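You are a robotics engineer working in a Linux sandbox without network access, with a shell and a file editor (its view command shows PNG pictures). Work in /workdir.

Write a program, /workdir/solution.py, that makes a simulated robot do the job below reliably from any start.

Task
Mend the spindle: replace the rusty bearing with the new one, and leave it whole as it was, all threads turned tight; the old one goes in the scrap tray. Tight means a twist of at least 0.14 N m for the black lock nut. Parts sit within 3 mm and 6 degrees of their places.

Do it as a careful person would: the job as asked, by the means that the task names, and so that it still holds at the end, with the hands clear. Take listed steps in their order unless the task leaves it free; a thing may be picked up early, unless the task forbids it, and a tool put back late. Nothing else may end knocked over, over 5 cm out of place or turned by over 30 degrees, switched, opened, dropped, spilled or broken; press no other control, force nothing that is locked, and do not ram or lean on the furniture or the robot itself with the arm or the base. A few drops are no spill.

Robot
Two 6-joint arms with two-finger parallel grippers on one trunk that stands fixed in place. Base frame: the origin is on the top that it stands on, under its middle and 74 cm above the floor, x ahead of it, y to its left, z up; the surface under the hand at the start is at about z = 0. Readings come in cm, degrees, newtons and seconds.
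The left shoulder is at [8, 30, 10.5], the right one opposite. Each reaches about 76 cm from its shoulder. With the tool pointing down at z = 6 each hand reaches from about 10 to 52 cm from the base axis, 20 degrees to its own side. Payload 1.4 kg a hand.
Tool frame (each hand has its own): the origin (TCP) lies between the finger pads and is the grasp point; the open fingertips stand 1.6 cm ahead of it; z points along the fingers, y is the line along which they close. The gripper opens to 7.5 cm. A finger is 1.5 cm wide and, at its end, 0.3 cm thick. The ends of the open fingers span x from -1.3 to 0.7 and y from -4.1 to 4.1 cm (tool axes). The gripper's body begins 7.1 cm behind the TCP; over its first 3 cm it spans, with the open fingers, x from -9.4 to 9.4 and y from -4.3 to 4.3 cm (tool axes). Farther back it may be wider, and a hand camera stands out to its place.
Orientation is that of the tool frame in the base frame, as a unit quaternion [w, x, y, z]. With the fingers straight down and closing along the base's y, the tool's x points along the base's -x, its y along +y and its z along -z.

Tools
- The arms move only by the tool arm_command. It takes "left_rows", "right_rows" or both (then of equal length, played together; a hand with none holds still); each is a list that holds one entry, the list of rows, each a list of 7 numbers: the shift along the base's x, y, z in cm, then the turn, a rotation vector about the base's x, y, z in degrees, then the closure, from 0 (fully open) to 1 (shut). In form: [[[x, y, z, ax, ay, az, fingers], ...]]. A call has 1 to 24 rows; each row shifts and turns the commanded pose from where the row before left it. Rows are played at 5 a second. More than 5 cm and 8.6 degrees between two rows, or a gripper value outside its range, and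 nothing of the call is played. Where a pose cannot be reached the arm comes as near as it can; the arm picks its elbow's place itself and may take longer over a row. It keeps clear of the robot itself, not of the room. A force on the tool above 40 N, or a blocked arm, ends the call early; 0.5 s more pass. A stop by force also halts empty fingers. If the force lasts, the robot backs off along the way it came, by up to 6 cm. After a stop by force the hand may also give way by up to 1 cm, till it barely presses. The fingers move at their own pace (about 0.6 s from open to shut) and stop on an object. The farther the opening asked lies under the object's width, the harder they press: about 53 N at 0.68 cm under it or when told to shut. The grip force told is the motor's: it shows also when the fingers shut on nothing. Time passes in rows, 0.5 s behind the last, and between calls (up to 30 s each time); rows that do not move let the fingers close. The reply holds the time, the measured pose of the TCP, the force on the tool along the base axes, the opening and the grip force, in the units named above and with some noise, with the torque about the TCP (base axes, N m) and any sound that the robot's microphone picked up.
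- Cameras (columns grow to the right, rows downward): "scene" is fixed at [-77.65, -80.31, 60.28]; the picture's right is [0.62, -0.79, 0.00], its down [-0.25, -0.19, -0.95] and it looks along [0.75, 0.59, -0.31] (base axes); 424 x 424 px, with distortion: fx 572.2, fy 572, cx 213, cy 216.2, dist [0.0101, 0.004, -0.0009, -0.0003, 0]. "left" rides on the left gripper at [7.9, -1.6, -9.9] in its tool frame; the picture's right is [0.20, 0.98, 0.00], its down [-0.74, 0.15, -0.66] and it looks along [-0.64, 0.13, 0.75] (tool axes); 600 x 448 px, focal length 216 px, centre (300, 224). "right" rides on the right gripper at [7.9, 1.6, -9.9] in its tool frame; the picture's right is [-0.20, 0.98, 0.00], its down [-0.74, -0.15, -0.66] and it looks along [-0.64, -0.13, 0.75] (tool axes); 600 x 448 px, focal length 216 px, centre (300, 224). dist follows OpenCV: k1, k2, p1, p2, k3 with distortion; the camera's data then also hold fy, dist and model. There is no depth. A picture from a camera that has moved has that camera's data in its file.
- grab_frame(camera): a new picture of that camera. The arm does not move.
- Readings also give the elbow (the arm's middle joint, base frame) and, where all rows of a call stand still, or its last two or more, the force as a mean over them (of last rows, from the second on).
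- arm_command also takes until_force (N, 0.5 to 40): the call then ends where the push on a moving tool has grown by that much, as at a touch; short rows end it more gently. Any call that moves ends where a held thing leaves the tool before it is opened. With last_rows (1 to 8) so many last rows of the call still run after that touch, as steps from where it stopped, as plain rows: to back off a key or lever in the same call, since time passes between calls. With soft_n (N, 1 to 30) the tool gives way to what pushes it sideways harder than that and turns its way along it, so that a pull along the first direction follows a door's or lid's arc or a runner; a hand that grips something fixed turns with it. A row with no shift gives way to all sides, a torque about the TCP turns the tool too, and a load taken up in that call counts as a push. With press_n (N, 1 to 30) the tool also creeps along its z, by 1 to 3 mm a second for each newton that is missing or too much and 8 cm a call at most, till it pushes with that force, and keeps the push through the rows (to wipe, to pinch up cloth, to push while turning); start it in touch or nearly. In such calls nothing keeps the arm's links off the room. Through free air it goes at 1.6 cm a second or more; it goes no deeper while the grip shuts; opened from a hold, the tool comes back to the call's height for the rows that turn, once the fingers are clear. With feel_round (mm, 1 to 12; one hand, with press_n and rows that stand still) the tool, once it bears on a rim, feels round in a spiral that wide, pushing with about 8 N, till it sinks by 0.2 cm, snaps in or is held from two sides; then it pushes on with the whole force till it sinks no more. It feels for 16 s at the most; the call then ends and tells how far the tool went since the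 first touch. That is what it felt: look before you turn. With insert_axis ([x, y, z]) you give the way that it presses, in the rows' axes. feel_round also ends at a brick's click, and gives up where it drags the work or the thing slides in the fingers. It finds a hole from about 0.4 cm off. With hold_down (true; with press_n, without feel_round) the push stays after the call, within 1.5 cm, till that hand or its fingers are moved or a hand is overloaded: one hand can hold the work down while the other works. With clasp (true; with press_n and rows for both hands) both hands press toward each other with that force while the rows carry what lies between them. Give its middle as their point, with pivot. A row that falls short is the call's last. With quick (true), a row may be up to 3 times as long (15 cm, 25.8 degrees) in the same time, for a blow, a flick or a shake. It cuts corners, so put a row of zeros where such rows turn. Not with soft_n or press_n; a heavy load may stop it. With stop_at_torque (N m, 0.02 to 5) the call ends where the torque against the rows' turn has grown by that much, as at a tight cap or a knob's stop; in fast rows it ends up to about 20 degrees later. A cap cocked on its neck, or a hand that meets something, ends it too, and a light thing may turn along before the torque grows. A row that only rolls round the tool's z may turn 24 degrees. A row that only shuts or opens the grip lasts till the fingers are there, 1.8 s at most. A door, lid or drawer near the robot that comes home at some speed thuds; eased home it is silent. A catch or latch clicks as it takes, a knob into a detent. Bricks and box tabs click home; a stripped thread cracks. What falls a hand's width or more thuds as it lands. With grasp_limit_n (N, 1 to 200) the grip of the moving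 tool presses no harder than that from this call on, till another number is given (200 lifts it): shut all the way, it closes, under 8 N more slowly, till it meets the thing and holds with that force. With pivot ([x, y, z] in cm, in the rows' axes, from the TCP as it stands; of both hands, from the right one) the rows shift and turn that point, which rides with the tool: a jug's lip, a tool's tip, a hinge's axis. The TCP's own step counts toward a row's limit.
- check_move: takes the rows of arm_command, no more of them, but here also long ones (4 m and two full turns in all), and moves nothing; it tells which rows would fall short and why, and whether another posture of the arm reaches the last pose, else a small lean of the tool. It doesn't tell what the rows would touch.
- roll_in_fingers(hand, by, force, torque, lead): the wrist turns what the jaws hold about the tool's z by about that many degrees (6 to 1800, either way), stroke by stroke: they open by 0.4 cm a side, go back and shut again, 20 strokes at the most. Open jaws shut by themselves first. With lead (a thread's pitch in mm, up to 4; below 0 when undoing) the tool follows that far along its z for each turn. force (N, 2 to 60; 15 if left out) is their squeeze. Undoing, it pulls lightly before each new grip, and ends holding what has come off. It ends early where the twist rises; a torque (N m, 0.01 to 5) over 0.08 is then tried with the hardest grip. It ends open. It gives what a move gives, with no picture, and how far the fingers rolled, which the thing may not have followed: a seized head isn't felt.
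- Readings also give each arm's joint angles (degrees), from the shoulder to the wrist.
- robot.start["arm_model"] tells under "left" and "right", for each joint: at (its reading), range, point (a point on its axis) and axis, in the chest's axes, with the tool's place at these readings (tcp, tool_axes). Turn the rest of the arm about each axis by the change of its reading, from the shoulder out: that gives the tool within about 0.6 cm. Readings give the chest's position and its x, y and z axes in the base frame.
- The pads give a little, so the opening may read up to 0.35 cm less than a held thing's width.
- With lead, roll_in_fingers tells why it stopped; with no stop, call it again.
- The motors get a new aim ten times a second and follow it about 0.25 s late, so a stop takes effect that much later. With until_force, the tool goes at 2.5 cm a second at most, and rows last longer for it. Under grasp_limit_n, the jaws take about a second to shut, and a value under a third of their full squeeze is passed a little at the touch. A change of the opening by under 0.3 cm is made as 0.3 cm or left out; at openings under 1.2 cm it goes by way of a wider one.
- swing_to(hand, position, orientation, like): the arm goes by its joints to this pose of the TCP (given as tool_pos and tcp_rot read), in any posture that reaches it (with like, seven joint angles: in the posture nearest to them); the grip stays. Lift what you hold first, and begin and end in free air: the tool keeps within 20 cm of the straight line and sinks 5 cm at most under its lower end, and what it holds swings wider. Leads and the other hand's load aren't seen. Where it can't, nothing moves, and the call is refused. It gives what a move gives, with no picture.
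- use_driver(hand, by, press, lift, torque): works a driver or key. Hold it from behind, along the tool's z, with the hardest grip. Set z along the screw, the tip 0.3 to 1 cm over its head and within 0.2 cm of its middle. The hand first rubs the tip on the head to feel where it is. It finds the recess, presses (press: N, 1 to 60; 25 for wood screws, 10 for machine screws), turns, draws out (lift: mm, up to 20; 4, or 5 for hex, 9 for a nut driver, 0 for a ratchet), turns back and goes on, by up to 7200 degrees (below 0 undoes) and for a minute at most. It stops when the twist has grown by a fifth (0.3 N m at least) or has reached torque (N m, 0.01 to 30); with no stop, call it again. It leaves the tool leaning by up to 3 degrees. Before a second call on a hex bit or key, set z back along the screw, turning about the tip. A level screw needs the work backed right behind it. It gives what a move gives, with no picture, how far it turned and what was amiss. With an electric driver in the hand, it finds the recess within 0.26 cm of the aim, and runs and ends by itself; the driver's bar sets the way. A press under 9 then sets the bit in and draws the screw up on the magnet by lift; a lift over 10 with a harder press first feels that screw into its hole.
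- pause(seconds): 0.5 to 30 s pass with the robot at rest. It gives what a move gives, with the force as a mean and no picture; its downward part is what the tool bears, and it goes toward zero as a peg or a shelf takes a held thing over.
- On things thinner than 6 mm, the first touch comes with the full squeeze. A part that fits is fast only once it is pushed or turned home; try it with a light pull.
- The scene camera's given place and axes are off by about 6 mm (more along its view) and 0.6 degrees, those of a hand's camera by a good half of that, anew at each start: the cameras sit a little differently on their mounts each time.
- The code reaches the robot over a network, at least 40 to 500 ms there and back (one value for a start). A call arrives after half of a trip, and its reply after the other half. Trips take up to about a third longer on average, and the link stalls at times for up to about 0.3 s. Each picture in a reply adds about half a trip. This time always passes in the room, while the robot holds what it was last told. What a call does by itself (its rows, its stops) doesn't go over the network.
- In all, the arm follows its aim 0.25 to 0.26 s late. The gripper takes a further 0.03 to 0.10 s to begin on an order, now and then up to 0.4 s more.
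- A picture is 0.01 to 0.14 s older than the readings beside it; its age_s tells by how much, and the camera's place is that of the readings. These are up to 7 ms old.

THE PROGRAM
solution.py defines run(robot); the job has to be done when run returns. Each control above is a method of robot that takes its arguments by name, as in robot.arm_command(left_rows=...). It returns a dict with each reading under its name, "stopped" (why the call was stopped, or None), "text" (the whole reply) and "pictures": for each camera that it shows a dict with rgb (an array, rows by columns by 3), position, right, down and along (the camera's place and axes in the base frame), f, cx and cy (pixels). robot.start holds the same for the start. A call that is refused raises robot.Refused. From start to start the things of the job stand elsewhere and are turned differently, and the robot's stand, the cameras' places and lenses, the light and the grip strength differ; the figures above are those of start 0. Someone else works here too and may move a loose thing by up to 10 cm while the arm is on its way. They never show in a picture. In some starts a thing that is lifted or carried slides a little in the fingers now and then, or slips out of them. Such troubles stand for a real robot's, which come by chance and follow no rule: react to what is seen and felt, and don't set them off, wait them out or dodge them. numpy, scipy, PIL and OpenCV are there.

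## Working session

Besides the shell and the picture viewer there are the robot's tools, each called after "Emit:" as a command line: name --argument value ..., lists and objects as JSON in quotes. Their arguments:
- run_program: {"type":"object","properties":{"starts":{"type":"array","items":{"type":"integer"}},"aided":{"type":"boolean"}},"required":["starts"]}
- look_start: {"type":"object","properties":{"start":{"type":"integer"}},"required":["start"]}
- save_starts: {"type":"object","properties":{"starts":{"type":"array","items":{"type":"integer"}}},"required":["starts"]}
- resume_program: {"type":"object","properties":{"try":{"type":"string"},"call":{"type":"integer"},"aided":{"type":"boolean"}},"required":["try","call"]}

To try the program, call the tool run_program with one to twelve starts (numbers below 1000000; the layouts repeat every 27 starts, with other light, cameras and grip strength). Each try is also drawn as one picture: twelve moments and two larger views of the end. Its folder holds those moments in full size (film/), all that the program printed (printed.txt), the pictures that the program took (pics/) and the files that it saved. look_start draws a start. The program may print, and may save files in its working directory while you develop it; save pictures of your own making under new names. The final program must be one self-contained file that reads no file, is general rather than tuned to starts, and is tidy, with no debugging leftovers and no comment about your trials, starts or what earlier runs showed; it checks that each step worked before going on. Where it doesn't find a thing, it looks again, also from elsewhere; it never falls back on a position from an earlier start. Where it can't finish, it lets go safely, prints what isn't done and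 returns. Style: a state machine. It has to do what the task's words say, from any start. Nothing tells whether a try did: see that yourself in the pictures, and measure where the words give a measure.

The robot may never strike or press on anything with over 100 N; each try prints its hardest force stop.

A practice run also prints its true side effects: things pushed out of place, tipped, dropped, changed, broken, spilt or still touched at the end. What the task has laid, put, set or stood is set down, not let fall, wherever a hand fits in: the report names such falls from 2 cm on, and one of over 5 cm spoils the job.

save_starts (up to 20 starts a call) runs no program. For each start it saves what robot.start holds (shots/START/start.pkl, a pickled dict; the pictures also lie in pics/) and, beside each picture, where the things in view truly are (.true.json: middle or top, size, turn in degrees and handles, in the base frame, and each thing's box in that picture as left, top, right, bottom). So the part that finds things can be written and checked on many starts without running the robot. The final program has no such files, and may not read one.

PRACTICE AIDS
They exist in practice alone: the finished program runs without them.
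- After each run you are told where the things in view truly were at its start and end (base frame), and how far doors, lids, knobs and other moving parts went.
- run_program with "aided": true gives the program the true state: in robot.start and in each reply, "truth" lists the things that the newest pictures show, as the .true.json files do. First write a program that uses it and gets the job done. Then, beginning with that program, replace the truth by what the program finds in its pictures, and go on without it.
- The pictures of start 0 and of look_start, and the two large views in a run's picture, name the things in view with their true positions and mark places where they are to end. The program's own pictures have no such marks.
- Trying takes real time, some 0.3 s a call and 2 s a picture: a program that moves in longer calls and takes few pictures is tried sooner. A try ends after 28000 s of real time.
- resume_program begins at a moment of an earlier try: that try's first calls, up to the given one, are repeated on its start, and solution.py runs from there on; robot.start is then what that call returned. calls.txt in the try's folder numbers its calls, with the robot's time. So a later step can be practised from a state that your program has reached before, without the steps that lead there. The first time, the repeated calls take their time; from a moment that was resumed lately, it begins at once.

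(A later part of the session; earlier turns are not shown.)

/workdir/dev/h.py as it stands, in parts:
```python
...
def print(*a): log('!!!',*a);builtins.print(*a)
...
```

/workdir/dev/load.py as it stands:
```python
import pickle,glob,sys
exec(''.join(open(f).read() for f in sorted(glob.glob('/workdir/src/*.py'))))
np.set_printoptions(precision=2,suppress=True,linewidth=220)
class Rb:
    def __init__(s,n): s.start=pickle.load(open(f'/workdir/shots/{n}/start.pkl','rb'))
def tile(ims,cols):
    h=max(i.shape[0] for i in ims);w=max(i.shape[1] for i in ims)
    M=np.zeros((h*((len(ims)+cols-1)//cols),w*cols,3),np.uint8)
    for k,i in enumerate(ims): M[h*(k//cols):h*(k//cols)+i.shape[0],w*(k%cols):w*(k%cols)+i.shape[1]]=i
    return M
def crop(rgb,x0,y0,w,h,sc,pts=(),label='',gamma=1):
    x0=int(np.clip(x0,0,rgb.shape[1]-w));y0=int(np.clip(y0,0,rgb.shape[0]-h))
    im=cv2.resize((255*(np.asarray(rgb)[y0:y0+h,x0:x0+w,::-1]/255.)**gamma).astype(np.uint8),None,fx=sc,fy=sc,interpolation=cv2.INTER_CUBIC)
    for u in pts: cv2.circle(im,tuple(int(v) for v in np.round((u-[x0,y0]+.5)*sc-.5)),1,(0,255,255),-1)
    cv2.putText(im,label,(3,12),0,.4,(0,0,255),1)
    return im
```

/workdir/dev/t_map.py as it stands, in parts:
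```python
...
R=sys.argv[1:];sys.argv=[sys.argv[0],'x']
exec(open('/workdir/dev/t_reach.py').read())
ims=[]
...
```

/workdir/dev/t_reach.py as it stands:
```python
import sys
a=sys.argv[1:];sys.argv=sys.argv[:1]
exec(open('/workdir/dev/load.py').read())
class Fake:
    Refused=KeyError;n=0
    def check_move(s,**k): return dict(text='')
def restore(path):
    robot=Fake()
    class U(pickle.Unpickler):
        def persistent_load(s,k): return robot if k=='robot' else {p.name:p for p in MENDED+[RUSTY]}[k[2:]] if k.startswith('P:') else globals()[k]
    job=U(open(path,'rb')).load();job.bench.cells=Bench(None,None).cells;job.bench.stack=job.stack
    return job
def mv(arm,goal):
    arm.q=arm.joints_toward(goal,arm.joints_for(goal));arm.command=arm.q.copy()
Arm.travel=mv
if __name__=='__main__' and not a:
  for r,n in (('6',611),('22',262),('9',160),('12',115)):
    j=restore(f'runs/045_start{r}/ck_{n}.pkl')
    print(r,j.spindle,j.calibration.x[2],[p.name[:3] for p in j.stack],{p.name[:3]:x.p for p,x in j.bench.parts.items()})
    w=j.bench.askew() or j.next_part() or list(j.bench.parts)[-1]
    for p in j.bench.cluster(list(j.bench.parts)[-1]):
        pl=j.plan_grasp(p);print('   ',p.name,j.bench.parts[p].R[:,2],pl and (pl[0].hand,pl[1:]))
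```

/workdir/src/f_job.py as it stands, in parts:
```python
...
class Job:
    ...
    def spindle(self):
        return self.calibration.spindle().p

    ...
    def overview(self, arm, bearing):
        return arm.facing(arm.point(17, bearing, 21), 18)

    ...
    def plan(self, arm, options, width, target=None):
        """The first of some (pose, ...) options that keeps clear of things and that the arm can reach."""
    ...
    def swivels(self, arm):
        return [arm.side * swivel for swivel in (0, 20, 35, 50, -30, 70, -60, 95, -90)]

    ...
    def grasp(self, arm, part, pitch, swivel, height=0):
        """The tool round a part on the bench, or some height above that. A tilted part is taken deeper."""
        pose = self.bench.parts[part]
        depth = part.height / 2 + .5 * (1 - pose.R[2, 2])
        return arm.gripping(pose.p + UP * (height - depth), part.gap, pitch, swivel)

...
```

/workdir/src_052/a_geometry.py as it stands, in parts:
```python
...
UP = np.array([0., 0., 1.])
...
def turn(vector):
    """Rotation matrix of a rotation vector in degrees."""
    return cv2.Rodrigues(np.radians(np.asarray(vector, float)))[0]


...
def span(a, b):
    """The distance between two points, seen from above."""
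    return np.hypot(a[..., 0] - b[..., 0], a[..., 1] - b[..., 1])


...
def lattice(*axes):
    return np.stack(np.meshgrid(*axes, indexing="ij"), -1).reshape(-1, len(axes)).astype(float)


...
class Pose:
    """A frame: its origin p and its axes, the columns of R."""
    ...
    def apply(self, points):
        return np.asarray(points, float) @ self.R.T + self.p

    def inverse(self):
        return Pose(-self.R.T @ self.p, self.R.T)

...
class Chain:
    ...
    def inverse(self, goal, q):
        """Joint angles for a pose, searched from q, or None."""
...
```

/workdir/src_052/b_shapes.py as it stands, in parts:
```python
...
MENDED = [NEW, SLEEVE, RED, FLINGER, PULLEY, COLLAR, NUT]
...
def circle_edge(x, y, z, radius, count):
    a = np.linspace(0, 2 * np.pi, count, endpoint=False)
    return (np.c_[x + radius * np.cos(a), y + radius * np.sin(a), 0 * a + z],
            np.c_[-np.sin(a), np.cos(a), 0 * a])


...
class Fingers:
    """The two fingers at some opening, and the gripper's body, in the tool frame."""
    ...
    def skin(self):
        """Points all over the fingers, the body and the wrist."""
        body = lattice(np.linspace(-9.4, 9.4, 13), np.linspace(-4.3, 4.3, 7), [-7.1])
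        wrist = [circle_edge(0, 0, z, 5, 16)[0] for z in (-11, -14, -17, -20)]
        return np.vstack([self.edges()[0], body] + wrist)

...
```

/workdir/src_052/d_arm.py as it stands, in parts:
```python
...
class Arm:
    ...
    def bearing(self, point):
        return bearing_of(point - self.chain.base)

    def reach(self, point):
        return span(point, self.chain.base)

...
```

Emit:
run_program --starts '[120,121,122,123,124,125,126,127,128,129,130,131]'

```text
start 120: the program ran to its end; ended at 1043 s after 584 calls; force stops 0; side effects: none; picture: runs/052_start120/film.png
truly, at the start (base frame, cm): new bearing middle [13.7, 23.9, 0.7], turned -85.0 degrees; steel spacer sleeve middle [14.0, 5.0, 9.3], turned -90.0 degrees; red bearing middle [14.0, 5.0, 10.6], turned -90.0 degrees; black flinger ring middle [14.0, 5.0, 11.7], turned -90.0 degrees; toothed pulley middle [14.0, 5.0, 12.9], turned -90.0 degrees; brass thrust collar middle [14.0, 5.0, 14.1], turned -90.0 degrees; black lock nut middle [14.0, 5.0, 15.2], turned -90.0 degrees; rusty bearing middle [14.0, 5.0, 7.9], turned -90.0 degrees; yellow-marked valve body middle [34.5, -43.0, 2.5], turned -90.0 degrees; leaflet middle [44.9, 17.0, 13.3], turned -92.0 degrees; scrap tray middle [21.0, -25.0, 1.5], turned -90.0 degrees; oil can middle [47.0, 50.0, 9.3], turned -90.0 degrees
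truly, at the end (base frame, cm): new bearing middle [14.0, 5.0, 7.9], turned -152.0 degrees; steel spacer sleeve middle [14.0, 5.0, 9.3], turned -88.0 degrees; red bearing middle [14.0, 5.0, 10.6], turned -89.0 degrees; black flinger ring middle [14.0, 5.0, 11.7], turned -88.0 degrees; toothed pulley middle [14.0, 5.0, 12.9], turned -89.0 degrees; brass thrust collar middle [14.0, 5.0, 14.1], turned -88.0 degrees; black lock nut middle [14.0, 5.0, 15.2], turned 171.0 degrees; rusty bearing middle [20.7, -25.2, 1.1], turned -172.0 degrees; scrap top [21.0, -25.0, 0.4], turned -90.0 degrees; scrap tray middle [21.0, -25.0, 1.5], turned -90.0 degrees; yellow-marked valve body middle [34.5, -43.0, 2.5], turned -90.0 degrees; leaflet middle [44.9, 17.0, 13.3], turned -92.0 degrees; oil can middle [47.0, 50.0, 9.3], turned -90.0 degrees
The spindle is mended and the rusty bearing is in the scrap tray.

start 121: the program ran to its end; ended at 878 s after 499 calls; force stops 0; side effects: none; picture: runs/052_start121/film.png
truly, at the start (base frame, cm): steel spacer sleeve middle [14.0, 5.0, 9.3], turned -90.0 degrees; red bearing middle [14.0, 5.0, 10.6], turned -90.0 degrees; black flinger ring middle [14.0, 5.0, 11.7], turned -90.0 degrees; toothed pulley middle [14.0, 5.0, 12.9], turned -90.0 degrees; brass thrust collar middle [14.0, 5.0, 14.1], turned -90.0 degrees; black lock nut middle [14.0, 5.0, 15.2], turned -90.0 degrees; rusty bearing middle [14.0, 5.0, 7.9], turned -90.0 degrees; scrap top [21.0, -25.0, 0.4], turned -90.0 degrees; yellow-marked valve body middle [34.5, -43.0, 2.5], turned -90.0 degrees; scrap tray middle [21.0, -25.0, 1.5], turned -90.0 degrees; oil can middle [47.0, 50.0, 9.3], turned -90.0 degrees; leaflet middle [42.0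, -5.2, 13.3], turned -100.0 degrees
truly, at the end (base frame, cm): new bearing middle [14.0, 5.0, 7.9], turned 90.0 degrees; black flinger ring middle [14.0, 5.0, 11.7], turned -88.0 degrees; toothed pulley middle [14.0, 5.0, 12.9], turned -89.0 degrees; brass thrust collar middle [14.0, 5.0, 14.1], turned -89.0 degrees; black lock nut middle [14.0, 5.0, 15.2], turned 172.0 degrees; rusty bearing middle [21.0, -25.0, 1.1], turned 176.0 degrees; scrap top [21.0, -25.0, 0.4], turned -90.0 degrees; scrap tray middle [21.0, -25.0, 1.5], turned -90.0 degrees; yellow-marked valve body middle [34.5, -43.0, 2.5], turned -90.0 degrees; leaflet middle [42.0, -5.2, 13.3], turned -100.0 degrees; oil can middle [47.0, 50.0, 9.3], turned -90.0 degrees
pick: the new bearing is not where it was
The spindle is mended and the rusty bearing is in the scrap tray.

start 122: the program ran to its end; ended at 850 s after 503 calls; force stops 0; side effects: none; picture: runs/052_start122/film.png
truly, at the start (base frame, cm): new bearing middle [9.6, 12.6, 0.7], turned 36.0 degrees; steel spacer sleeve middle [14.0, -5.0, 9.3], turned -90.0 degrees; red bearing middle [14.0, -5.0, 10.6], turned -90.0 degrees; black flinger ring middle [14.0, -5.0, 11.7], turned -90.0 degrees; toothed pulley middle [14.0, -5.0, 12.9], turned -90.0 degrees; brass thrust collar middle [14.0, -5.0, 14.1], turned -90.0 degrees; black lock nut middle [14.0, -5.0, 15.2], turned -90.0 degrees; rusty bearing middle [14.0, -5.0, 7.9], turned -90.0 degrees; scrap top [21.0, -35.0, 0.4], turned -90.0 degrees; oil can middle [47.0, 40.0, 9.3], turned -90.0 degrees; scrap tray middle [21.0, -35.0, 1.5], turned -90.0 degrees; yellow-marked valve body middle [34.5, -53.0, 2.5], turned -90.0 degrees; leaflet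 middle [45.0, -3.7, 13.3], turned -89.0 degrees
truly, at the end (base frame, cm): new bearing middle [14.0, -5.0, 7.9], turned 14.0 degrees; steel spacer sleeve middle [14.0, -5.0, 9.3], turned -93.0 degrees; red bearing middle [14.0, -5.0, 10.6], turned -138.0 degrees; black flinger ring middle [14.0, -5.0, 11.7], turned -133.0 degrees; toothed pulley middle [14.0, -5.0, 12.9], turned -125.0 degrees; brass thrust collar middle [14.0, -5.0, 14.1], turned -125.0 degrees; black lock nut middle [14.0, -5.0, 15.2], turned 160.0 degrees; rusty bearing middle [20.9, -35.0, 1.1], turned 163.0 degrees; scrap top [21.0, -35.0, 0.4], turned -90.0 degrees; scrap tray middle [21.0, -35.0, 1.5], turned -90.0 degrees; oil can middle [47.0, 40.0, 9.3], turned -90.0 degrees; yellow-marked valve body middle [34.5, -53.0, 2.5], turned -90.0 degrees; leaflet middle [45.0, -3.7, 13.3], turned -89.0 degrees
The spindle is mended and the rusty bearing is in the scrap tray.

start 123: the program ran to its end; ended at 992 s after 504 calls; force stops 0; side effects: none; picture: runs/052_start123/film.png
truly, at the start (base frame, cm): new bearing middle [16.0, 13.8, 0.7], turned -159.0 degrees; steel spacer sleeve middle [14.0, -5.0, 9.3], turned -90.0 degrees; red bearing middle [14.0, -5.0, 10.6], turned -90.0 degrees; black flinger ring middle [14.0, -5.0, 11.7], turned -90.0 degrees; toothed pulley middle [14.0, -5.0, 12.9], turned -90.0 degrees; brass thrust collar middle [14.0, -5.0, 14.1], turned -90.0 degrees; black lock nut middle [14.0, -5.0, 15.2], turned -90.0 degrees; rusty bearing middle [14.0, -5.0, 7.9], turned -90.0 degrees; scrap top [21.0, -35.0, 0.4], turned -90.0 degrees; oil can middle [47.0, 40.0, 9.3], turned -90.0 degrees; scrap tray middle [21.0, -35.0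, 1.5], turned -90.0 degrees; yellow-marked valve body middle [34.5, -53.0, 2.5], turned -90.0 degrees; leaflet middle [44.7, 0.4, 13.3], turned -90.0 degrees
truly, at the end (base frame, cm): new bearing middle [14.0, -5.0, 7.9], turned 163.0 degrees; steel spacer sleeve middle [14.0, -5.0, 9.3], turned -90.0 degrees; red bearing middle [14.0, -5.0, 10.6], turned -90.0 degrees; black flinger ring middle [14.0, -5.0, 11.7], turned -91.0 degrees; toothed pulley middle [14.0, -5.0, 12.9], turned -90.0 degrees; brass thrust collar middle [14.0, -5.0, 14.1], turned -91.0 degrees; black lock nut middle [14.0, -5.0, 15.2], turned -58.0 degrees; rusty bearing middle [20.2, -34.8, 1.1], turned 142.0 degrees; scrap top [21.0, -35.0, 0.4], turned -90.0 degrees; scrap tray middle [21.0, -35.0, 1.5], turned -90.0 degrees; oil can middle [47.0, 40.0, 9.3], turned -90.0 degrees; yellow-marked valve body middle [34.5, -53.0, 2.5], turned -90.0 degrees; leaflet middle [44.7, 0.4, 13.3], turned -90.0 degrees
The spindle is mended and the rusty bearing is in the scrap tray.

start 124: the program ran to its end; ended at 938 s after 501 calls; force stops 0; side effects: none; picture: runs/052_start124/film.png
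truly, at the start (base frame, cm): new bearing middle [20.6, 15.5, 0.7], turned -5.0 degrees; steel spacer sleeve middle [14.0, 5.0, 9.3], turned -90.0 degrees; red bearing middle [14.0, 5.0, 10.6], turned -90.0 degrees; black flinger ring middle [14.0, 5.0, 11.7], turned -90.0 degrees; toothed pulley middle [14.0, 5.0, 12.9], turned -90.0 degrees; brass thrust collar middle [14.0, 5.0, 14.1], turned -90.0 degrees; black lock nut middle [14.0, 5.0, 15.2], turned -90.0 degrees; rusty bearing middle [14.0, 5.0, 7.9], turned -90.0 degrees; scrap top [21.0, -25.0, 0.4], turned -90.0 degrees; yellow-marked valve body middle [34.5, -43.0, 2.5], turned -90.0 degrees; oil can middle [47.0, 50.0, 9.3], turned -90.0 degrees; scrap tray middle [21.0, -25.0, 1.5], turned -90.0 degrees; leaflet middle [47.4, -0.3, 13.3], turned -92.0 degrees
truly, at the end (base frame, cm): new bearing middle [14.0, 5.0, 7.9], turned -53.0 degrees; black flinger ring middle [14.0, 5.0, 11.7], turned -88.0 degrees; toothed pulley middle [14.0, 5.0, 12.9], turned -89.0 degrees; brass thrust collar middle [14.0, 5.0, 14.1], turned -89.0 degrees; black lock nut middle [14.0, 5.0, 15.2], turned 159.0 degrees; rusty bearing middle [20.8, -25.0, 1.1], turned 177.0 degrees; scrap top [21.0, -25.0, 0.4], turned -90.0 degrees; scrap tray middle [21.0, -25.0, 1.5], turned -90.0 degrees; yellow-marked valve body middle [34.5, -43.0, 2.5], turned -90.0 degrees; oil can middle [47.0, 50.0, 9.3], turned -90.0 degrees; leaflet middle [47.4, -0.3, 13.3], turned -92.0 degrees
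take_off: the rusty bearing has left the fingers
put_on: the left arm was stopped on its way
The spindle is mended and the rusty bearing is in the scrap tray.

start 125: the program ran to its end; ended at 1057 s after 523 calls; force stops 0; side effects: none; picture: runs/052_start125/film.png
truly, at the start (base frame, cm): new bearing middle [6.9, 10.6, 0.7], turned -30.0 degrees; steel spacer sleeve middle [14.0, -5.0, 9.3], turned -90.0 degrees; red bearing middle [14.0, -5.0, 10.6], turned -90.0 degrees; black flinger ring middle [14.0, -5.0, 11.7], turned -90.0 degrees; toothed pulley middle [14.0, -5.0, 12.9], turned -90.0 degrees; brass thrust collar middle [14.0, -5.0, 14.1], turned -90.0 degrees; black lock nut middle [14.0, -5.0, 15.2], turned -90.0 degrees; rusty bearing middle [14.0, -5.0, 7.9], turned -90.0 degrees; oil can middle [47.0, 40.0, 9.3], turned -90.0 degrees; scrap tray middle [21.0, -35.0, 1.5], turned -90.0 degrees; yellow-marked valve body middle [34.5, -53.0, 2.5], turned -90.0 degrees; leaflet middle [33.3, -2.7, 13.3], turned -89.0 degrees
truly, at the end (base frame, cm): new bearing middle [14.0, -5.0, 7.9], turned -40.0 degrees; steel spacer sleeve middle [14.0, -5.0, 9.3], turned -91.0 degrees; red bearing middle [14.0, -5.0, 10.6], turned -92.0 degrees; black flinger ring middle [14.0, -5.0, 11.7], turned -92.0 degrees; toothed pulley middle [14.0, -5.0, 12.9], turned -91.0 degrees; brass thrust collar middle [14.0, -5.0, 14.1], turned -91.0 degrees; black lock nut middle [14.0, -5.0, 15.2], turned 175.0 degrees; rusty bearing middle [20.6, -35.1, 1.1], turned 143.0 degrees; scrap top [21.0, -35.0, 0.4], turned -90.0 degrees; scrap tray middle [21.0, -35.0, 1.5], turned -90.0 degrees; oil can middle [46.9, 40.8, 9.3],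 turned -82.0 degrees; leaflet middle [33.3, -2.7, 13.3], turned -89.0 degrees; yellow-marked valve body middle [34.5, -53.0, 2.5], turned -90.0 degrees
pick: the spacer sleeve is not where it was
The spindle is mended and the rusty bearing is in the scrap tray.

start 126: the program ran to its end; ended at 962 s after 523 calls; force stops 0; side effects: none; picture: runs/052_start126/film.png
truly, at the start (base frame, cm): new bearing middle [16.1, 15.1, 0.7], turned -17.0 degrees; steel spacer sleeve middle [14.0, -5.0, 9.3], turned -90.0 degrees; red bearing middle [14.0, -5.0, 10.6], turned -90.0 degrees; black flinger ring middle [14.0, -5.0, 11.7], turned -90.0 degrees; toothed pulley middle [14.0, -5.0, 12.9], turned -90.0 degrees; brass thrust collar middle [14.0, -5.0, 14.1], turned -90.0 degrees; black lock nut middle [14.0, -5.0, 15.2], turned -90.0 degrees; rusty bearing middle [14.0, -5.0, 7.9], turned -90.0 degrees; scrap top [21.0, -35.0, 0.4], turned -90.0 degrees; oil can middle [47.0, 40.0, 9.3], turned -90.0 degrees; scrap tray middle [21.0, -35.0, 1.5], turned -90.0 degrees; leaflet middle [46.2, -9.5, 13.3], turned -82.0 degrees; yellow-marked valve body middle [34.5, -53.0, 2.5], turned -90.0 degrees
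truly, at the end (base frame, cm): new bearing middle [14.0, -5.0, 7.9], turned -60.0 degrees; steel spacer sleeve middle [14.0, -5.0, 9.3], turned -90.0 degrees; red bearing middle [14.0, -5.0, 10.6], turned -91.0 degrees; black flinger ring middle [14.0, -5.0, 11.7], turned -91.0 degrees; toothed pulley middle [14.0, -5.0, 12.9], turned -91.0 degrees; brass thrust collar middle [14.0, -5.0, 14.1], turned -91.0 degrees; black lock nut middle [14.0, -5.0, 15.2], turned 163.0 degrees; rusty bearing middle [20.7, -35.0, 1.1], turned 143.0 degrees; scrap top [21.0, -35.0, 0.4], turned -90.0 degrees; scrap tray middle [21.0, -35.0, 1.5], turned -90.0 degrees; oil can middle [47.0, 40.0, 9.3], turned -90.0 degrees; yellow-marked valve body middle [34.5, -53.0, 2.5], turned -90.0 degrees; leaflet middle [46.2, -9.5, 13.3], turned -82.0 degrees
take_off: the fingers did not get round the spacer sleeve
The spindle is mended and the rusty bearing is in the scrap tray.

start 127: the program ran to its end; ended at 1026 s after 521 calls; force stops 0; side effects: none; picture: runs/052_start127/film.png
truly, at the start (base frame, cm): new bearing middle [21.2, 5.2, 0.7], turned 179.0 degrees; steel spacer sleeve middle [14.0, -5.0, 9.3], turned -90.0 degrees; red bearing middle [14.0, -5.0, 10.6], turned -90.0 degrees; black flinger ring middle [14.0, -5.0, 11.7], turned -90.0 degrees; toothed pulley middle [14.0, -5.0, 12.9], turned -90.0 degrees; brass thrust collar middle [14.0, -5.0, 14.1], turned -90.0 degrees; black lock nut middle [14.0, -5.0, 15.2], turned -90.0 degrees; rusty bearing middle [14.0, -5.0, 7.9], turned -90.0 degrees; scrap top [21.0, -35.0, 0.4], turned -90.0 degrees; oil can middle [47.0, 40.0, 9.3], turned -90.0 degrees; scrap tray middle [21.0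, -35.0, 1.5], turned -90.0 degrees; yellow-marked valve body middle [34.5, -53.0, 2.5], turned -90.0 degrees; leaflet middle [46.3, -3.9, 13.3], turned -96.0 degrees
truly, at the end (base frame, cm): new bearing middle [14.0, -5.0, 7.9], turned 161.0 degrees; steel spacer sleeve middle [14.0, -5.0, 9.3], turned -86.0 degrees; red bearing middle [14.0, -5.0, 10.6], turned -91.0 degrees; black flinger ring middle [14.0, -5.0, 11.7], turned -91.0 degrees; toothed pulley middle [14.0, -5.0, 12.9], turned -90.0 degrees; brass thrust collar middle [14.0, -5.0, 14.1], turned -91.0 degrees; black lock nut middle [14.0, -5.0, 15.2], turned 161.0 degrees; rusty bearing middle [20.7, -35.0, 1.1], turned 156.0 degrees; scrap top [21.0, -35.0, 0.4], turned -90.0 degrees; scrap tray middle [21.0, -35.0, 1.5], turned -90.0 degrees; oil can middle [47.0, 40.0, 9.3], turned -90.0 degrees; yellow-marked valve body middle [34.5, -53.0, 2.5], turned -90.0 degrees; leaflet middle [46.3, -3.9, 13.3], turned -96.0 degrees
pick: the spacer sleeve is not where it was
The spindle is mended and the rusty bearing is in the scrap tray.

start 128: the program ran to its end; ended at 1022 s after 536 calls; force stops 0; side effects: none; picture: runs/052_start128/film.png
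truly, at the start (base frame, cm): new bearing middle [16.6, 23.5, 0.7], turned 79.0 degrees; steel spacer sleeve middle [14.0, 5.0, 9.3], turned -90.0 degrees; red bearing middle [14.0, 5.0, 10.6], turned -90.0 degrees; black flinger ring middle [14.0, 5.0, 11.7], turned -90.0 degrees; toothed pulley middle [14.0, 5.0, 12.9], turned -90.0 degrees; brass thrust collar middle [14.0, 5.0, 14.1], turned -90.0 degrees; black lock nut middle [14.0, 5.0, 15.2], turned -90.0 degrees; rusty bearing middle [14.0, 5.0, 7.9], turned -90.0 degrees; scrap top [21.0, -25.0, 0.4], turned -90.0 degrees; scrap tray middle [21.0, -25.0, 1.5], turned -90.0 degrees; yellow-marked valve body middle [34.5, -43.0, 2.5], turned -90.0 degrees; oil can middle [47.0, 50.0, 9.3], turned -90.0 degrees; leaflet middle [44.7, -6.6, 13.3], turned -78.0 degrees
truly, at the end (base frame, cm): new bearing middle [14.0, 5.0, 7.9], turned 4.0 degrees; black flinger ring middle [14.0, 5.0, 11.7], turned -92.0 degrees; toothed pulley middle [14.0, 5.0, 12.9], turned -90.0 degrees; brass thrust collar middle [14.0, 5.0, 14.1], turned -92.0 degrees; black lock nut middle [14.0, 5.0, 15.2], turned 168.0 degrees; rusty bearing middle [21.0, -25.4, 1.1], turned -169.0 degrees; scrap top [21.0, -25.0, 0.4], turned -90.0 degrees; scrap tray middle [21.0, -25.0, 1.5], turned -90.0 degrees; yellow-marked valve body middle [34.5, -43.0, 2.5], turned -90.0 degrees; oil can middle [47.0, 50.0, 9.3], turned -90.0 degrees; leaflet middle [44.7, -6.6, 13.3], turned -78.0 degrees
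The spindle is mended and the rusty bearing is in the scrap tray.

start 129: the program ran to its end; ended at 826 s after 478 calls; force stops 0; side effects: none; picture: runs/052_start129/film.png
truly, at the start (base frame, cm): new bearing middle [22.4, 15.3, 0.7], turned 26.0 degrees; steel spacer sleeve middle [14.0, 5.0, 9.3], turned -90.0 degrees; red bearing middle [14.0, 5.0, 10.6], turned -90.0 degrees; black flinger ring middle [14.0, 5.0, 11.7], turned -90.0 degrees; toothed pulley middle [14.0, 5.0, 12.9], turned -90.0 degrees; brass thrust collar middle [14.0, 5.0, 14.1], turned -90.0 degrees; black lock nut middle [14.0, 5.0, 15.2], turned -90.0 degrees; rusty bearing middle [14.0, 5.0, 7.9], turned -90.0 degrees; yellow-marked valve body middle [34.5, -43.0, 2.5], turned -90.0 degrees; oil can middle [47.0, 50.0, 9.3], turned -90.0 degrees; leaflet middle [46.4, 9.0, 13.3], turned -102.0 degrees; scrap tray middle [21.0, -25.0, 1.5], turned -90.0 degrees
truly, at the end (base frame, cm): new bearing middle [14.0, 5.0, 7.9], turned -3.0 degrees; black flinger ring middle [14.0, 5.0, 11.7], turned -89.0 degrees; toothed pulley middle [14.0, 5.0, 12.9], turned -88.0 degrees; brass thrust collar middle [14.0, 5.0, 14.1], turned -89.0 degrees; black lock nut middle [14.0, 5.0, 15.2], turned -56.0 degrees; rusty bearing middle [21.1, -25.3, 1.1], turned 176.0 degrees; scrap top [21.0, -25.0, 0.4], turned -90.0 degrees; scrap tray middle [21.0, -25.0, 1.5], turned -90.0 degrees; yellow-marked valve body middle [34.5, -43.0, 2.5], turned -90.0 degrees; leaflet middle [46.4, 9.0, 13.3], turned -102.0 degrees; oil can middle [47.0, 50.0, 9.3], turned -90.0 degrees
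The spindle is mended and the rusty bearing is in the scrap tray.

start 130: the program ran to its end; ended at 884 s after 503 calls; force stops 0; side effects: none; picture: runs/052_start130/film.png
truly, at the start (base frame, cm): new bearing middle [23.7, 15.6, 0.7], turned -34.0 degrees; steel spacer sleeve middle [14.0, 5.0, 9.3], turned -90.0 degrees; red bearing middle [14.0, 5.0, 10.6], turned -90.0 degrees; black flinger ring middle [14.0, 5.0, 11.7], turned -90.0 degrees; toothed pulley middle [14.0, 5.0, 12.9], turned -90.0 degrees; brass thrust collar middle [14.0, 5.0, 14.1], turned -90.0 degrees; black lock nut middle [14.0, 5.0, 15.2], turned -90.0 degrees; rusty bearing middle [14.0, 5.0, 7.9], turned -90.0 degrees; yellow-marked valve body middle [34.5, -43.0, 2.5], turned -90.0 degrees; leaflet middle [41.6, 13.9, 13.3], turned -93.0 degrees; scrap tray middle [21.0, -25.0, 1.5], turned -90.0 degrees; oil can middle [47.0, 50.0, 9.3], turned -90.0 degrees
truly, at the end (base frame, cm): new bearing middle [14.0, 5.0, 7.9], turned -67.0 degrees; steel spacer sleeve middle [14.0, 5.0, 9.3], turned -84.0 degrees; red bearing middle [14.0, 5.0, 10.6], turned -87.0 degrees; black flinger ring middle [14.0, 5.0, 11.7], turned -88.0 degrees; toothed pulley middle [14.0, 5.0, 12.9], turned -87.0 degrees; brass thrust collar middle [14.0, 5.0, 14.1], turned -90.0 degrees; black lock nut middle [14.0, 5.0, 15.2], turned 153.0 degrees; rusty bearing middle [21.1, -25.0, 1.1], turned 177.0 degrees; scrap top [21.0, -25.0, 0.4], turned -90.0 degrees; scrap tray middle [21.0, -25.0, 1.5], turned -90.0 degrees; yellow-marked valve body middle [34.5, -43.0, 2.5], turned -90.0 degrees; leaflet middle [41.6, 13.9, 13.3], turned -93.0 degrees; oil can middle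 [47.0, 50.0, 9.3], turned -90.0 degrees
put_on: the left arm was stopped on its way
The spindle is mended and the rusty bearing is in the scrap tray.

start 131: the program ran to its end; ended at 1004 s after 507 calls; force stops 0; side effects: none; picture: runs/052_start131/film.png
truly, at the start (base frame, cm): new bearing middle [15.6, 17.4, 0.7], turned -16.0 degrees; steel spacer sleeve middle [14.0, 5.0, 9.3], turned -90.0 degrees; red bearing middle [14.0, 5.0, 10.6], turned -90.0 degrees; black flinger ring middle [14.0, 5.0, 11.7], turned -90.0 degrees; toothed pulley middle [14.0, 5.0, 12.9], turned -90.0 degrees; brass thrust collar middle [14.0, 5.0, 14.1], turned -90.0 degrees; black lock nut middle [14.0, 5.0, 15.2], turned -90.0 degrees; rusty bearing middle [14.0, 5.0, 7.9], turned -90.0 degrees; scrap top [21.0, -25.0, 0.4], turned -90.0 degrees; yellow-marked valve body middle [34.5, -43.0, 2.5], turned -90.0 degrees; oil can middle [47.0, 50.0, 9.3], turned -90.0 degrees; scrap tray middle [21.0, -25.0, 1.5], turned -90.0 degrees; leaflet middle [43.2, 0.3, 13.3], turned -83.0 degrees
truly, at the end (base frame, cm): new bearing middle [14.0, 5.0, 7.9], turned -56.0 degrees; steel spacer sleeve middle [14.0, 5.0, 9.3], turned -90.0 degrees; red bearing middle [14.0, 5.0, 10.6], turned -90.0 degrees; black flinger ring middle [14.0, 5.0, 11.7], turned -89.0 degrees; toothed pulley middle [14.0, 5.0, 12.9], turned -91.0 degrees; brass thrust collar middle [14.0, 5.0, 14.1], turned -88.0 degrees; black lock nut middle [14.0, 5.0, 15.2], turned 167.0 degrees; rusty bearing middle [20.9, -25.0, 1.1], turned 176.0 degrees; scrap top [21.0, -25.0, 0.4], turned -90.0 degrees; scrap tray middle [21.0, -25.0, 1.5], turned -90.0 degrees; yellow-marked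 valve body middle [34.5, -43.0, 2.5], turned -90.0 degrees; oil can middle [47.0, 50.0, 9.3], turned -90.0 degrees; leaflet middle [43.2, 0.3, 13.3], turned -83.0 degrees
The spindle is mended and the rusty bearing is in the scrap tray.
```

```bash
cd /workdir; python3 - <<'E'
import glob,cv2,numpy as np
ims=[]
for s in (121,124,128,129):
    fs=sorted(glob.glob(f'runs/052_start{s}/pics/*.png'),key=lambda f:int(f.split('/')[-1].split('_')[0]))
    im=cv2.imread(fs[-1])[20:330,150:450];im=cv2.resize(im,None,fx=1,fy=1);cv2.putText(im,str(s),(5,20),0,.6,(0,255,255),2);ims.append(im)
cv2.imwrite('/tmp/v2.png',np.hstack(ims))
fs=sorted(glob.glob('runs/052_start125/pics/*left.png'),key=lambda f:int(f.split('/')[-1].split('_')[0]))
import json
for f in fs:
    d=json.load(open(f[:-4]+'.json'));p=d['position']
    if np.hypot(p[0]-6,p[1]-30)>14 and p[1]>20: print(f.split('/')[-1][:3],np.round(p).tolist(),end='; ')
E
```

```text
000 [32.0, 28.0, 22.0]; 151 [20.0, 31.0, 12.0]; 234 [25.0, 27.0, 16.0]; 243 [25.0, 27.0, 12.0]; 313 [25.0, 27.0, 15.0]; 315 [25.0, 27.0, 10.0]; 319 [24.0, 27.0, 16.0]; 322 [32.0, 26.0, 15.0]; 324 [32.0, 26.0, 11.0]; 335 [32.0, 26.0, 10.0]; 
```

View /tmp/v2.png

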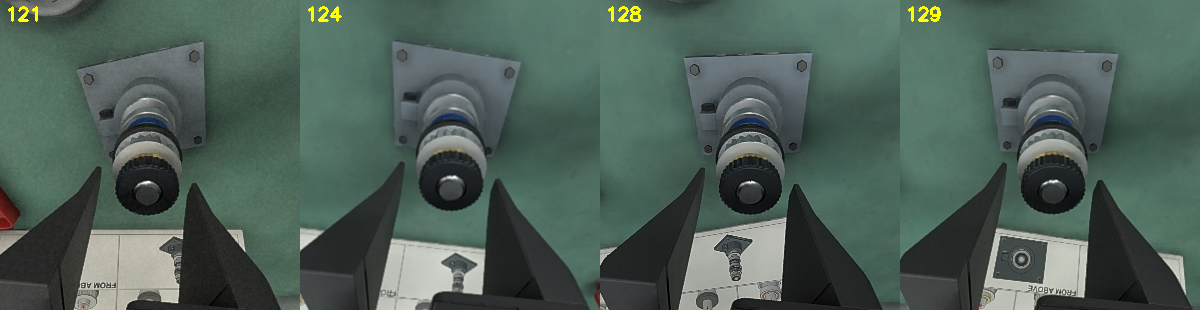

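```bash
cd /workdir; python3 - <<'E'
import glob,cv2,numpy as np
ims=[]
for n in (234,319,322,324,335):
    im=cv2.imread(glob.glob(f'runs/052_start125/pics/{n}_*.png')[0]);im=cv2.resize(im,None,fx=.66,fy=.66);cv2.putText(im,str(n),(5,20),0,.6,(0,255,255),2);ims.append(im)
ims.append(ims[0]*0)
cv2.imwrite('/tmp/v.png',np.vstack([np.hstack(ims[:3]),np.hstack(ims[3:])]))
print(sorted(glob.glob('runs/052_start121/film/*')))
ims=[]
for s in (121,124,128,129):
    fs=sorted(glob.glob(f'runs/052_start{s}/pics/*left.png'),key=lambda f:int(f.split('/')[-1].split('_')[0]))
    import json
    near=[f for f in fs if abs(json.load(open(f[:-4]+'.json'))['position'][2]-24)<4 and json.load(open(f[:-4]+'.json'))['position'][1]<22]
    k=[f for f in near if int(f.split('/')[-1].split('_')[0])<int(fs[-1].split('/')[-1].split('_')[0])*.69][-1]
    im=cv2.imread(k)[40:300,150:450].copy();cv2.putText(im,'%d %s'%(s,k[-12:-9]),(5,20),0,.6,(0,255,255),2);ims.append(im)
cv2.imwrite('/tmp/v2.png',np.hstack(ims))
E
```

```text
['runs/052_start121/film/00_0s.png', 'runs/052_start121/film/01_49s.png', 'runs/052_start121/film/02_74s.png', 'runs/052_start121/film/03_117s.png', 'runs/052_start121/film/04_151s.png', 'runs/052_start121/film/05_216s.png', 'runs/052_start121/film/06_272s.png', 'runs/052_start121/film/07_377s.png', 'runs/052_start121/film/08_468s.png', 'runs/052_start121/film/09_643s.png', 'runs/052_start121/film/10_758s.png', 'runs/052_start121/film/11_878s.png']
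```

View /tmp/v.png

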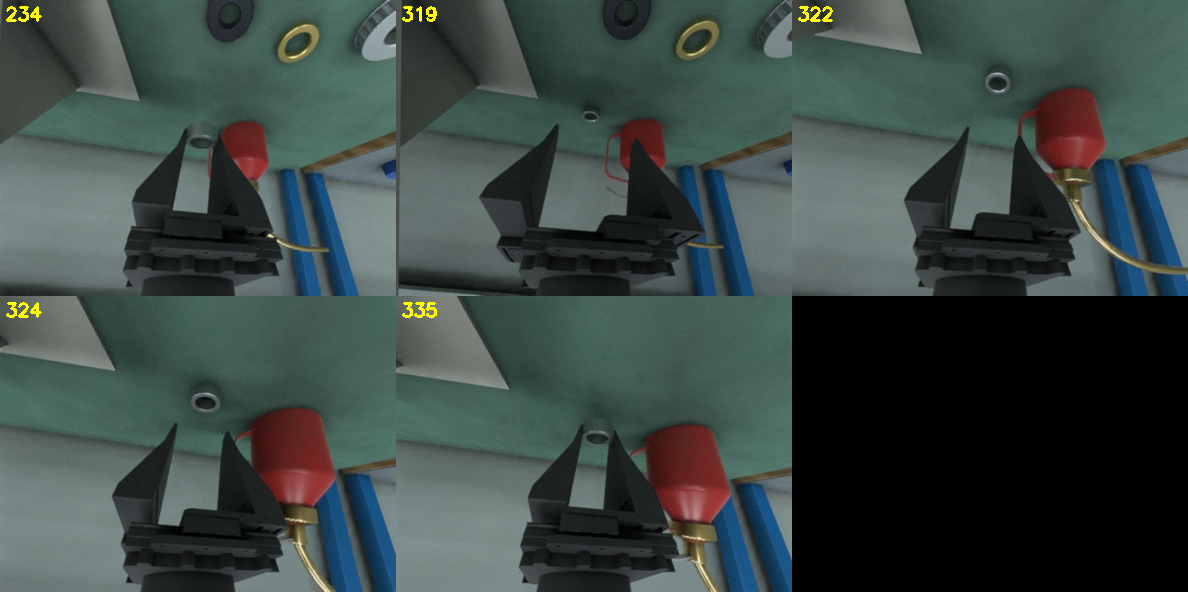

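View /tmp/v2.png

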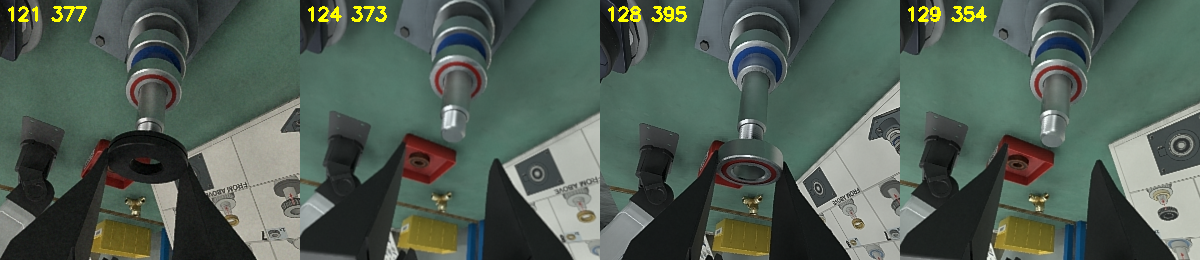

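```bash
cd /workdir; cat > dev/t_mov.py <<'E'
import sys,re,copy
sys.argv=[sys.argv[0],'x']
exec(open('/workdir/dev/t_reach.py').read())
LEAF={108:(44.6,-13.8,-106),109:(45,-8.4,-102),110:(43.7,6.1,-95),111:(40.8,-3,-82),112:(42.8,-10.8,-81),113:(45.5,.4,-92),114:(45.5,-4.2,-82),115:(47.7,-4,-79),116:(46.6,-3.9,-79),117:(41.5,3,-94),118:(45.3,-4.5,-83),119:(46.7,-3.8,-97)}
def dense(w):
    body=[lattice(np.linspace(-9.4,9.4,25),np.linspace(-4.3,4.3,12),[z]) for z in(-7.1,-10)]
    return np.vstack([Fingers(w).skin()[:-64]]+body)
def depth(pts,s,sy):
    "penetration of a vertical descent to these points"
    x,y,a=LEAF[s];q=Pose([x,y,0],turn(UP*(a+90))).inverse().apply(pts)
    leaf=np.minimum.reduce([21-np.abs(q[:,1]),(q[:,0]+9.65-q[:,2]*19.3/26.5)*.8,9.65-q[:,0],26.5-q[:,2]]).max()
    c=np.array([47,sy+42.2]);d=span(pts,c)
    can=max(np.minimum(3.9-d,10-pts[:,2]).max(),np.minimum(1.6-d,15-pts[:,2]).max())
    h=np.minimum.reduce([pts[:,1]-c[1]+6.5,c[1]-pts[:,1],pts[:,0]-46.4,13.5-pts[:,2]]).max()
    return max(leaf,can,h)
def room_of(b,arm,r):
    bare=cv2.medianBlur((b.bare|(arm.reach(b.cells)<17)).astype(np.uint8),3)
    for part,pose in b.parts.items(): bare[span(b.cells,pose.p)<part.radius+r]=1
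    o,i=(cv2.distanceTransform(m,cv2.DIST_L2,5) for m in(bare,1-bare));room=(o-i)*.5
    room[(arm.reach(b.cells)<22)|(span(b.cells,b.calibration.spindle().p)<12)|(b.cells[...,0]<10)]=99
    return room
def variants(j,part):
    arm=j.left;pose=j.bench.parts[part];w=2*part.radius+1.8;sw=j.swivels(arm)
    def go(leans,key=None):
        o=[(j.grasp(arm,part,p,s),p,s) for p in leans for s in sw]
        if key: o=sorted(o,key=key)
        return j.plan(arm,o,w,pose.p)
    mv(arm,j.overview(arm,arm.bearing(pose.p)))
    room=room_of(j.bench,arm,1.5);skin=Fingers(w).skin()
    def crowd(t):
        def f(o):
            ix=np.rint((o[0].apply(skin)-j.bench.cells[0,0])[:,:2]/.5).astype(int)
            return -min(t,room[tuple(ix.clip(0,np.subtract(room.shape,1)).T)].min())
        return f
    L=[25,12,0,-12,-24];at=room[tuple(np.rint((pose.p-j.bench.cells[0,0])[:2]/.5).astype(int))]
    return [go(L),go([36]+L if arm.reach(pose.p)>31 else L),go([36]+L if at<9 else L),go([25,36],crowd(2)) or go(L),go([25,36],crowd(3.5)) or go(L)]
def one(s):
    n=[l.split()[3] for l in open(f'runs/051_start{s}/log.txt') if l.startswith('== scrap')][0]
    j=restore(f'runs/051_start{s}/ck_{n}.pkl');j.left.load=j.right.load=None;j.stack[:]=[];sy=min((-10,-5,5),key=lambda y:abs(y-j.spindle[1]))
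    rng=np.random.default_rng(s);out=[]
    for part in MENDED:
        home=j.bench.parts.pop(part);j.bench.bare|=span(j.bench.cells,home.p)<part.radius+3
        for k in range(21):
            p=home.p+turn(UP*rng.uniform(0,360))[:,0]*rng.uniform(6,10)*(k>0)
            ring=circle_edge(*p,part.radius+1,12)[0]
            if k and (depth(ring,s,sy)>0 or any(span(p,o.p)<6 for o in j.bench.parts.values()) or span(p,j.spindle)<12 or j.left.reach(p)<20): continue
            j.bench.parts[part]=Pose(p)
            out.append((s,k,[o and (o[1],o[2],depth(o[0].apply(dense(2*part.radius+1.8)),s,sy)) for o in variants(j,part)]));del j.bench.parts[part]
    return out
if __name__=='__main__':
    from multiprocessing import Pool
    with Pool(2) as P: R=sum(P.map(one,LEAF,1),[])
    N=[r[2] for r in R if r[1]==0];M=[r[2] for r in R if r[1] and all(r[2])]
    print('normal changed',[sum(r[i]!=r[0] for r in N) for i in range(5)],'lean',[sum(bool(r[i]) and r[i][0]!=25 for r in N) for i in range(5)],len(N),len(M))
    print('lean',[sum(r[i][0]!=25 for r in M) for i in range(5)])
    for t in (-1,0,.5,1): print(t,[int(sum(r[i][2]>t for r in M)) for i in range(5)])
E
time python3 dev/t_mov.py
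```

```text
normal changed [0, 4, 7, 2, 5] lean [0, 4, 7, 0, 4] 84 765
lean [0, 315, 358, 156, 243]
-1 [44, 25, 23, 21, 18]
0 [14, 7, 6, 4, 4]
0.5 [8, 3, 2, 2, 2]
1 [4, 0, 0, 0, 0]
real	1m57.:00s
user	3m45.015s
sys	0m0.257s
```

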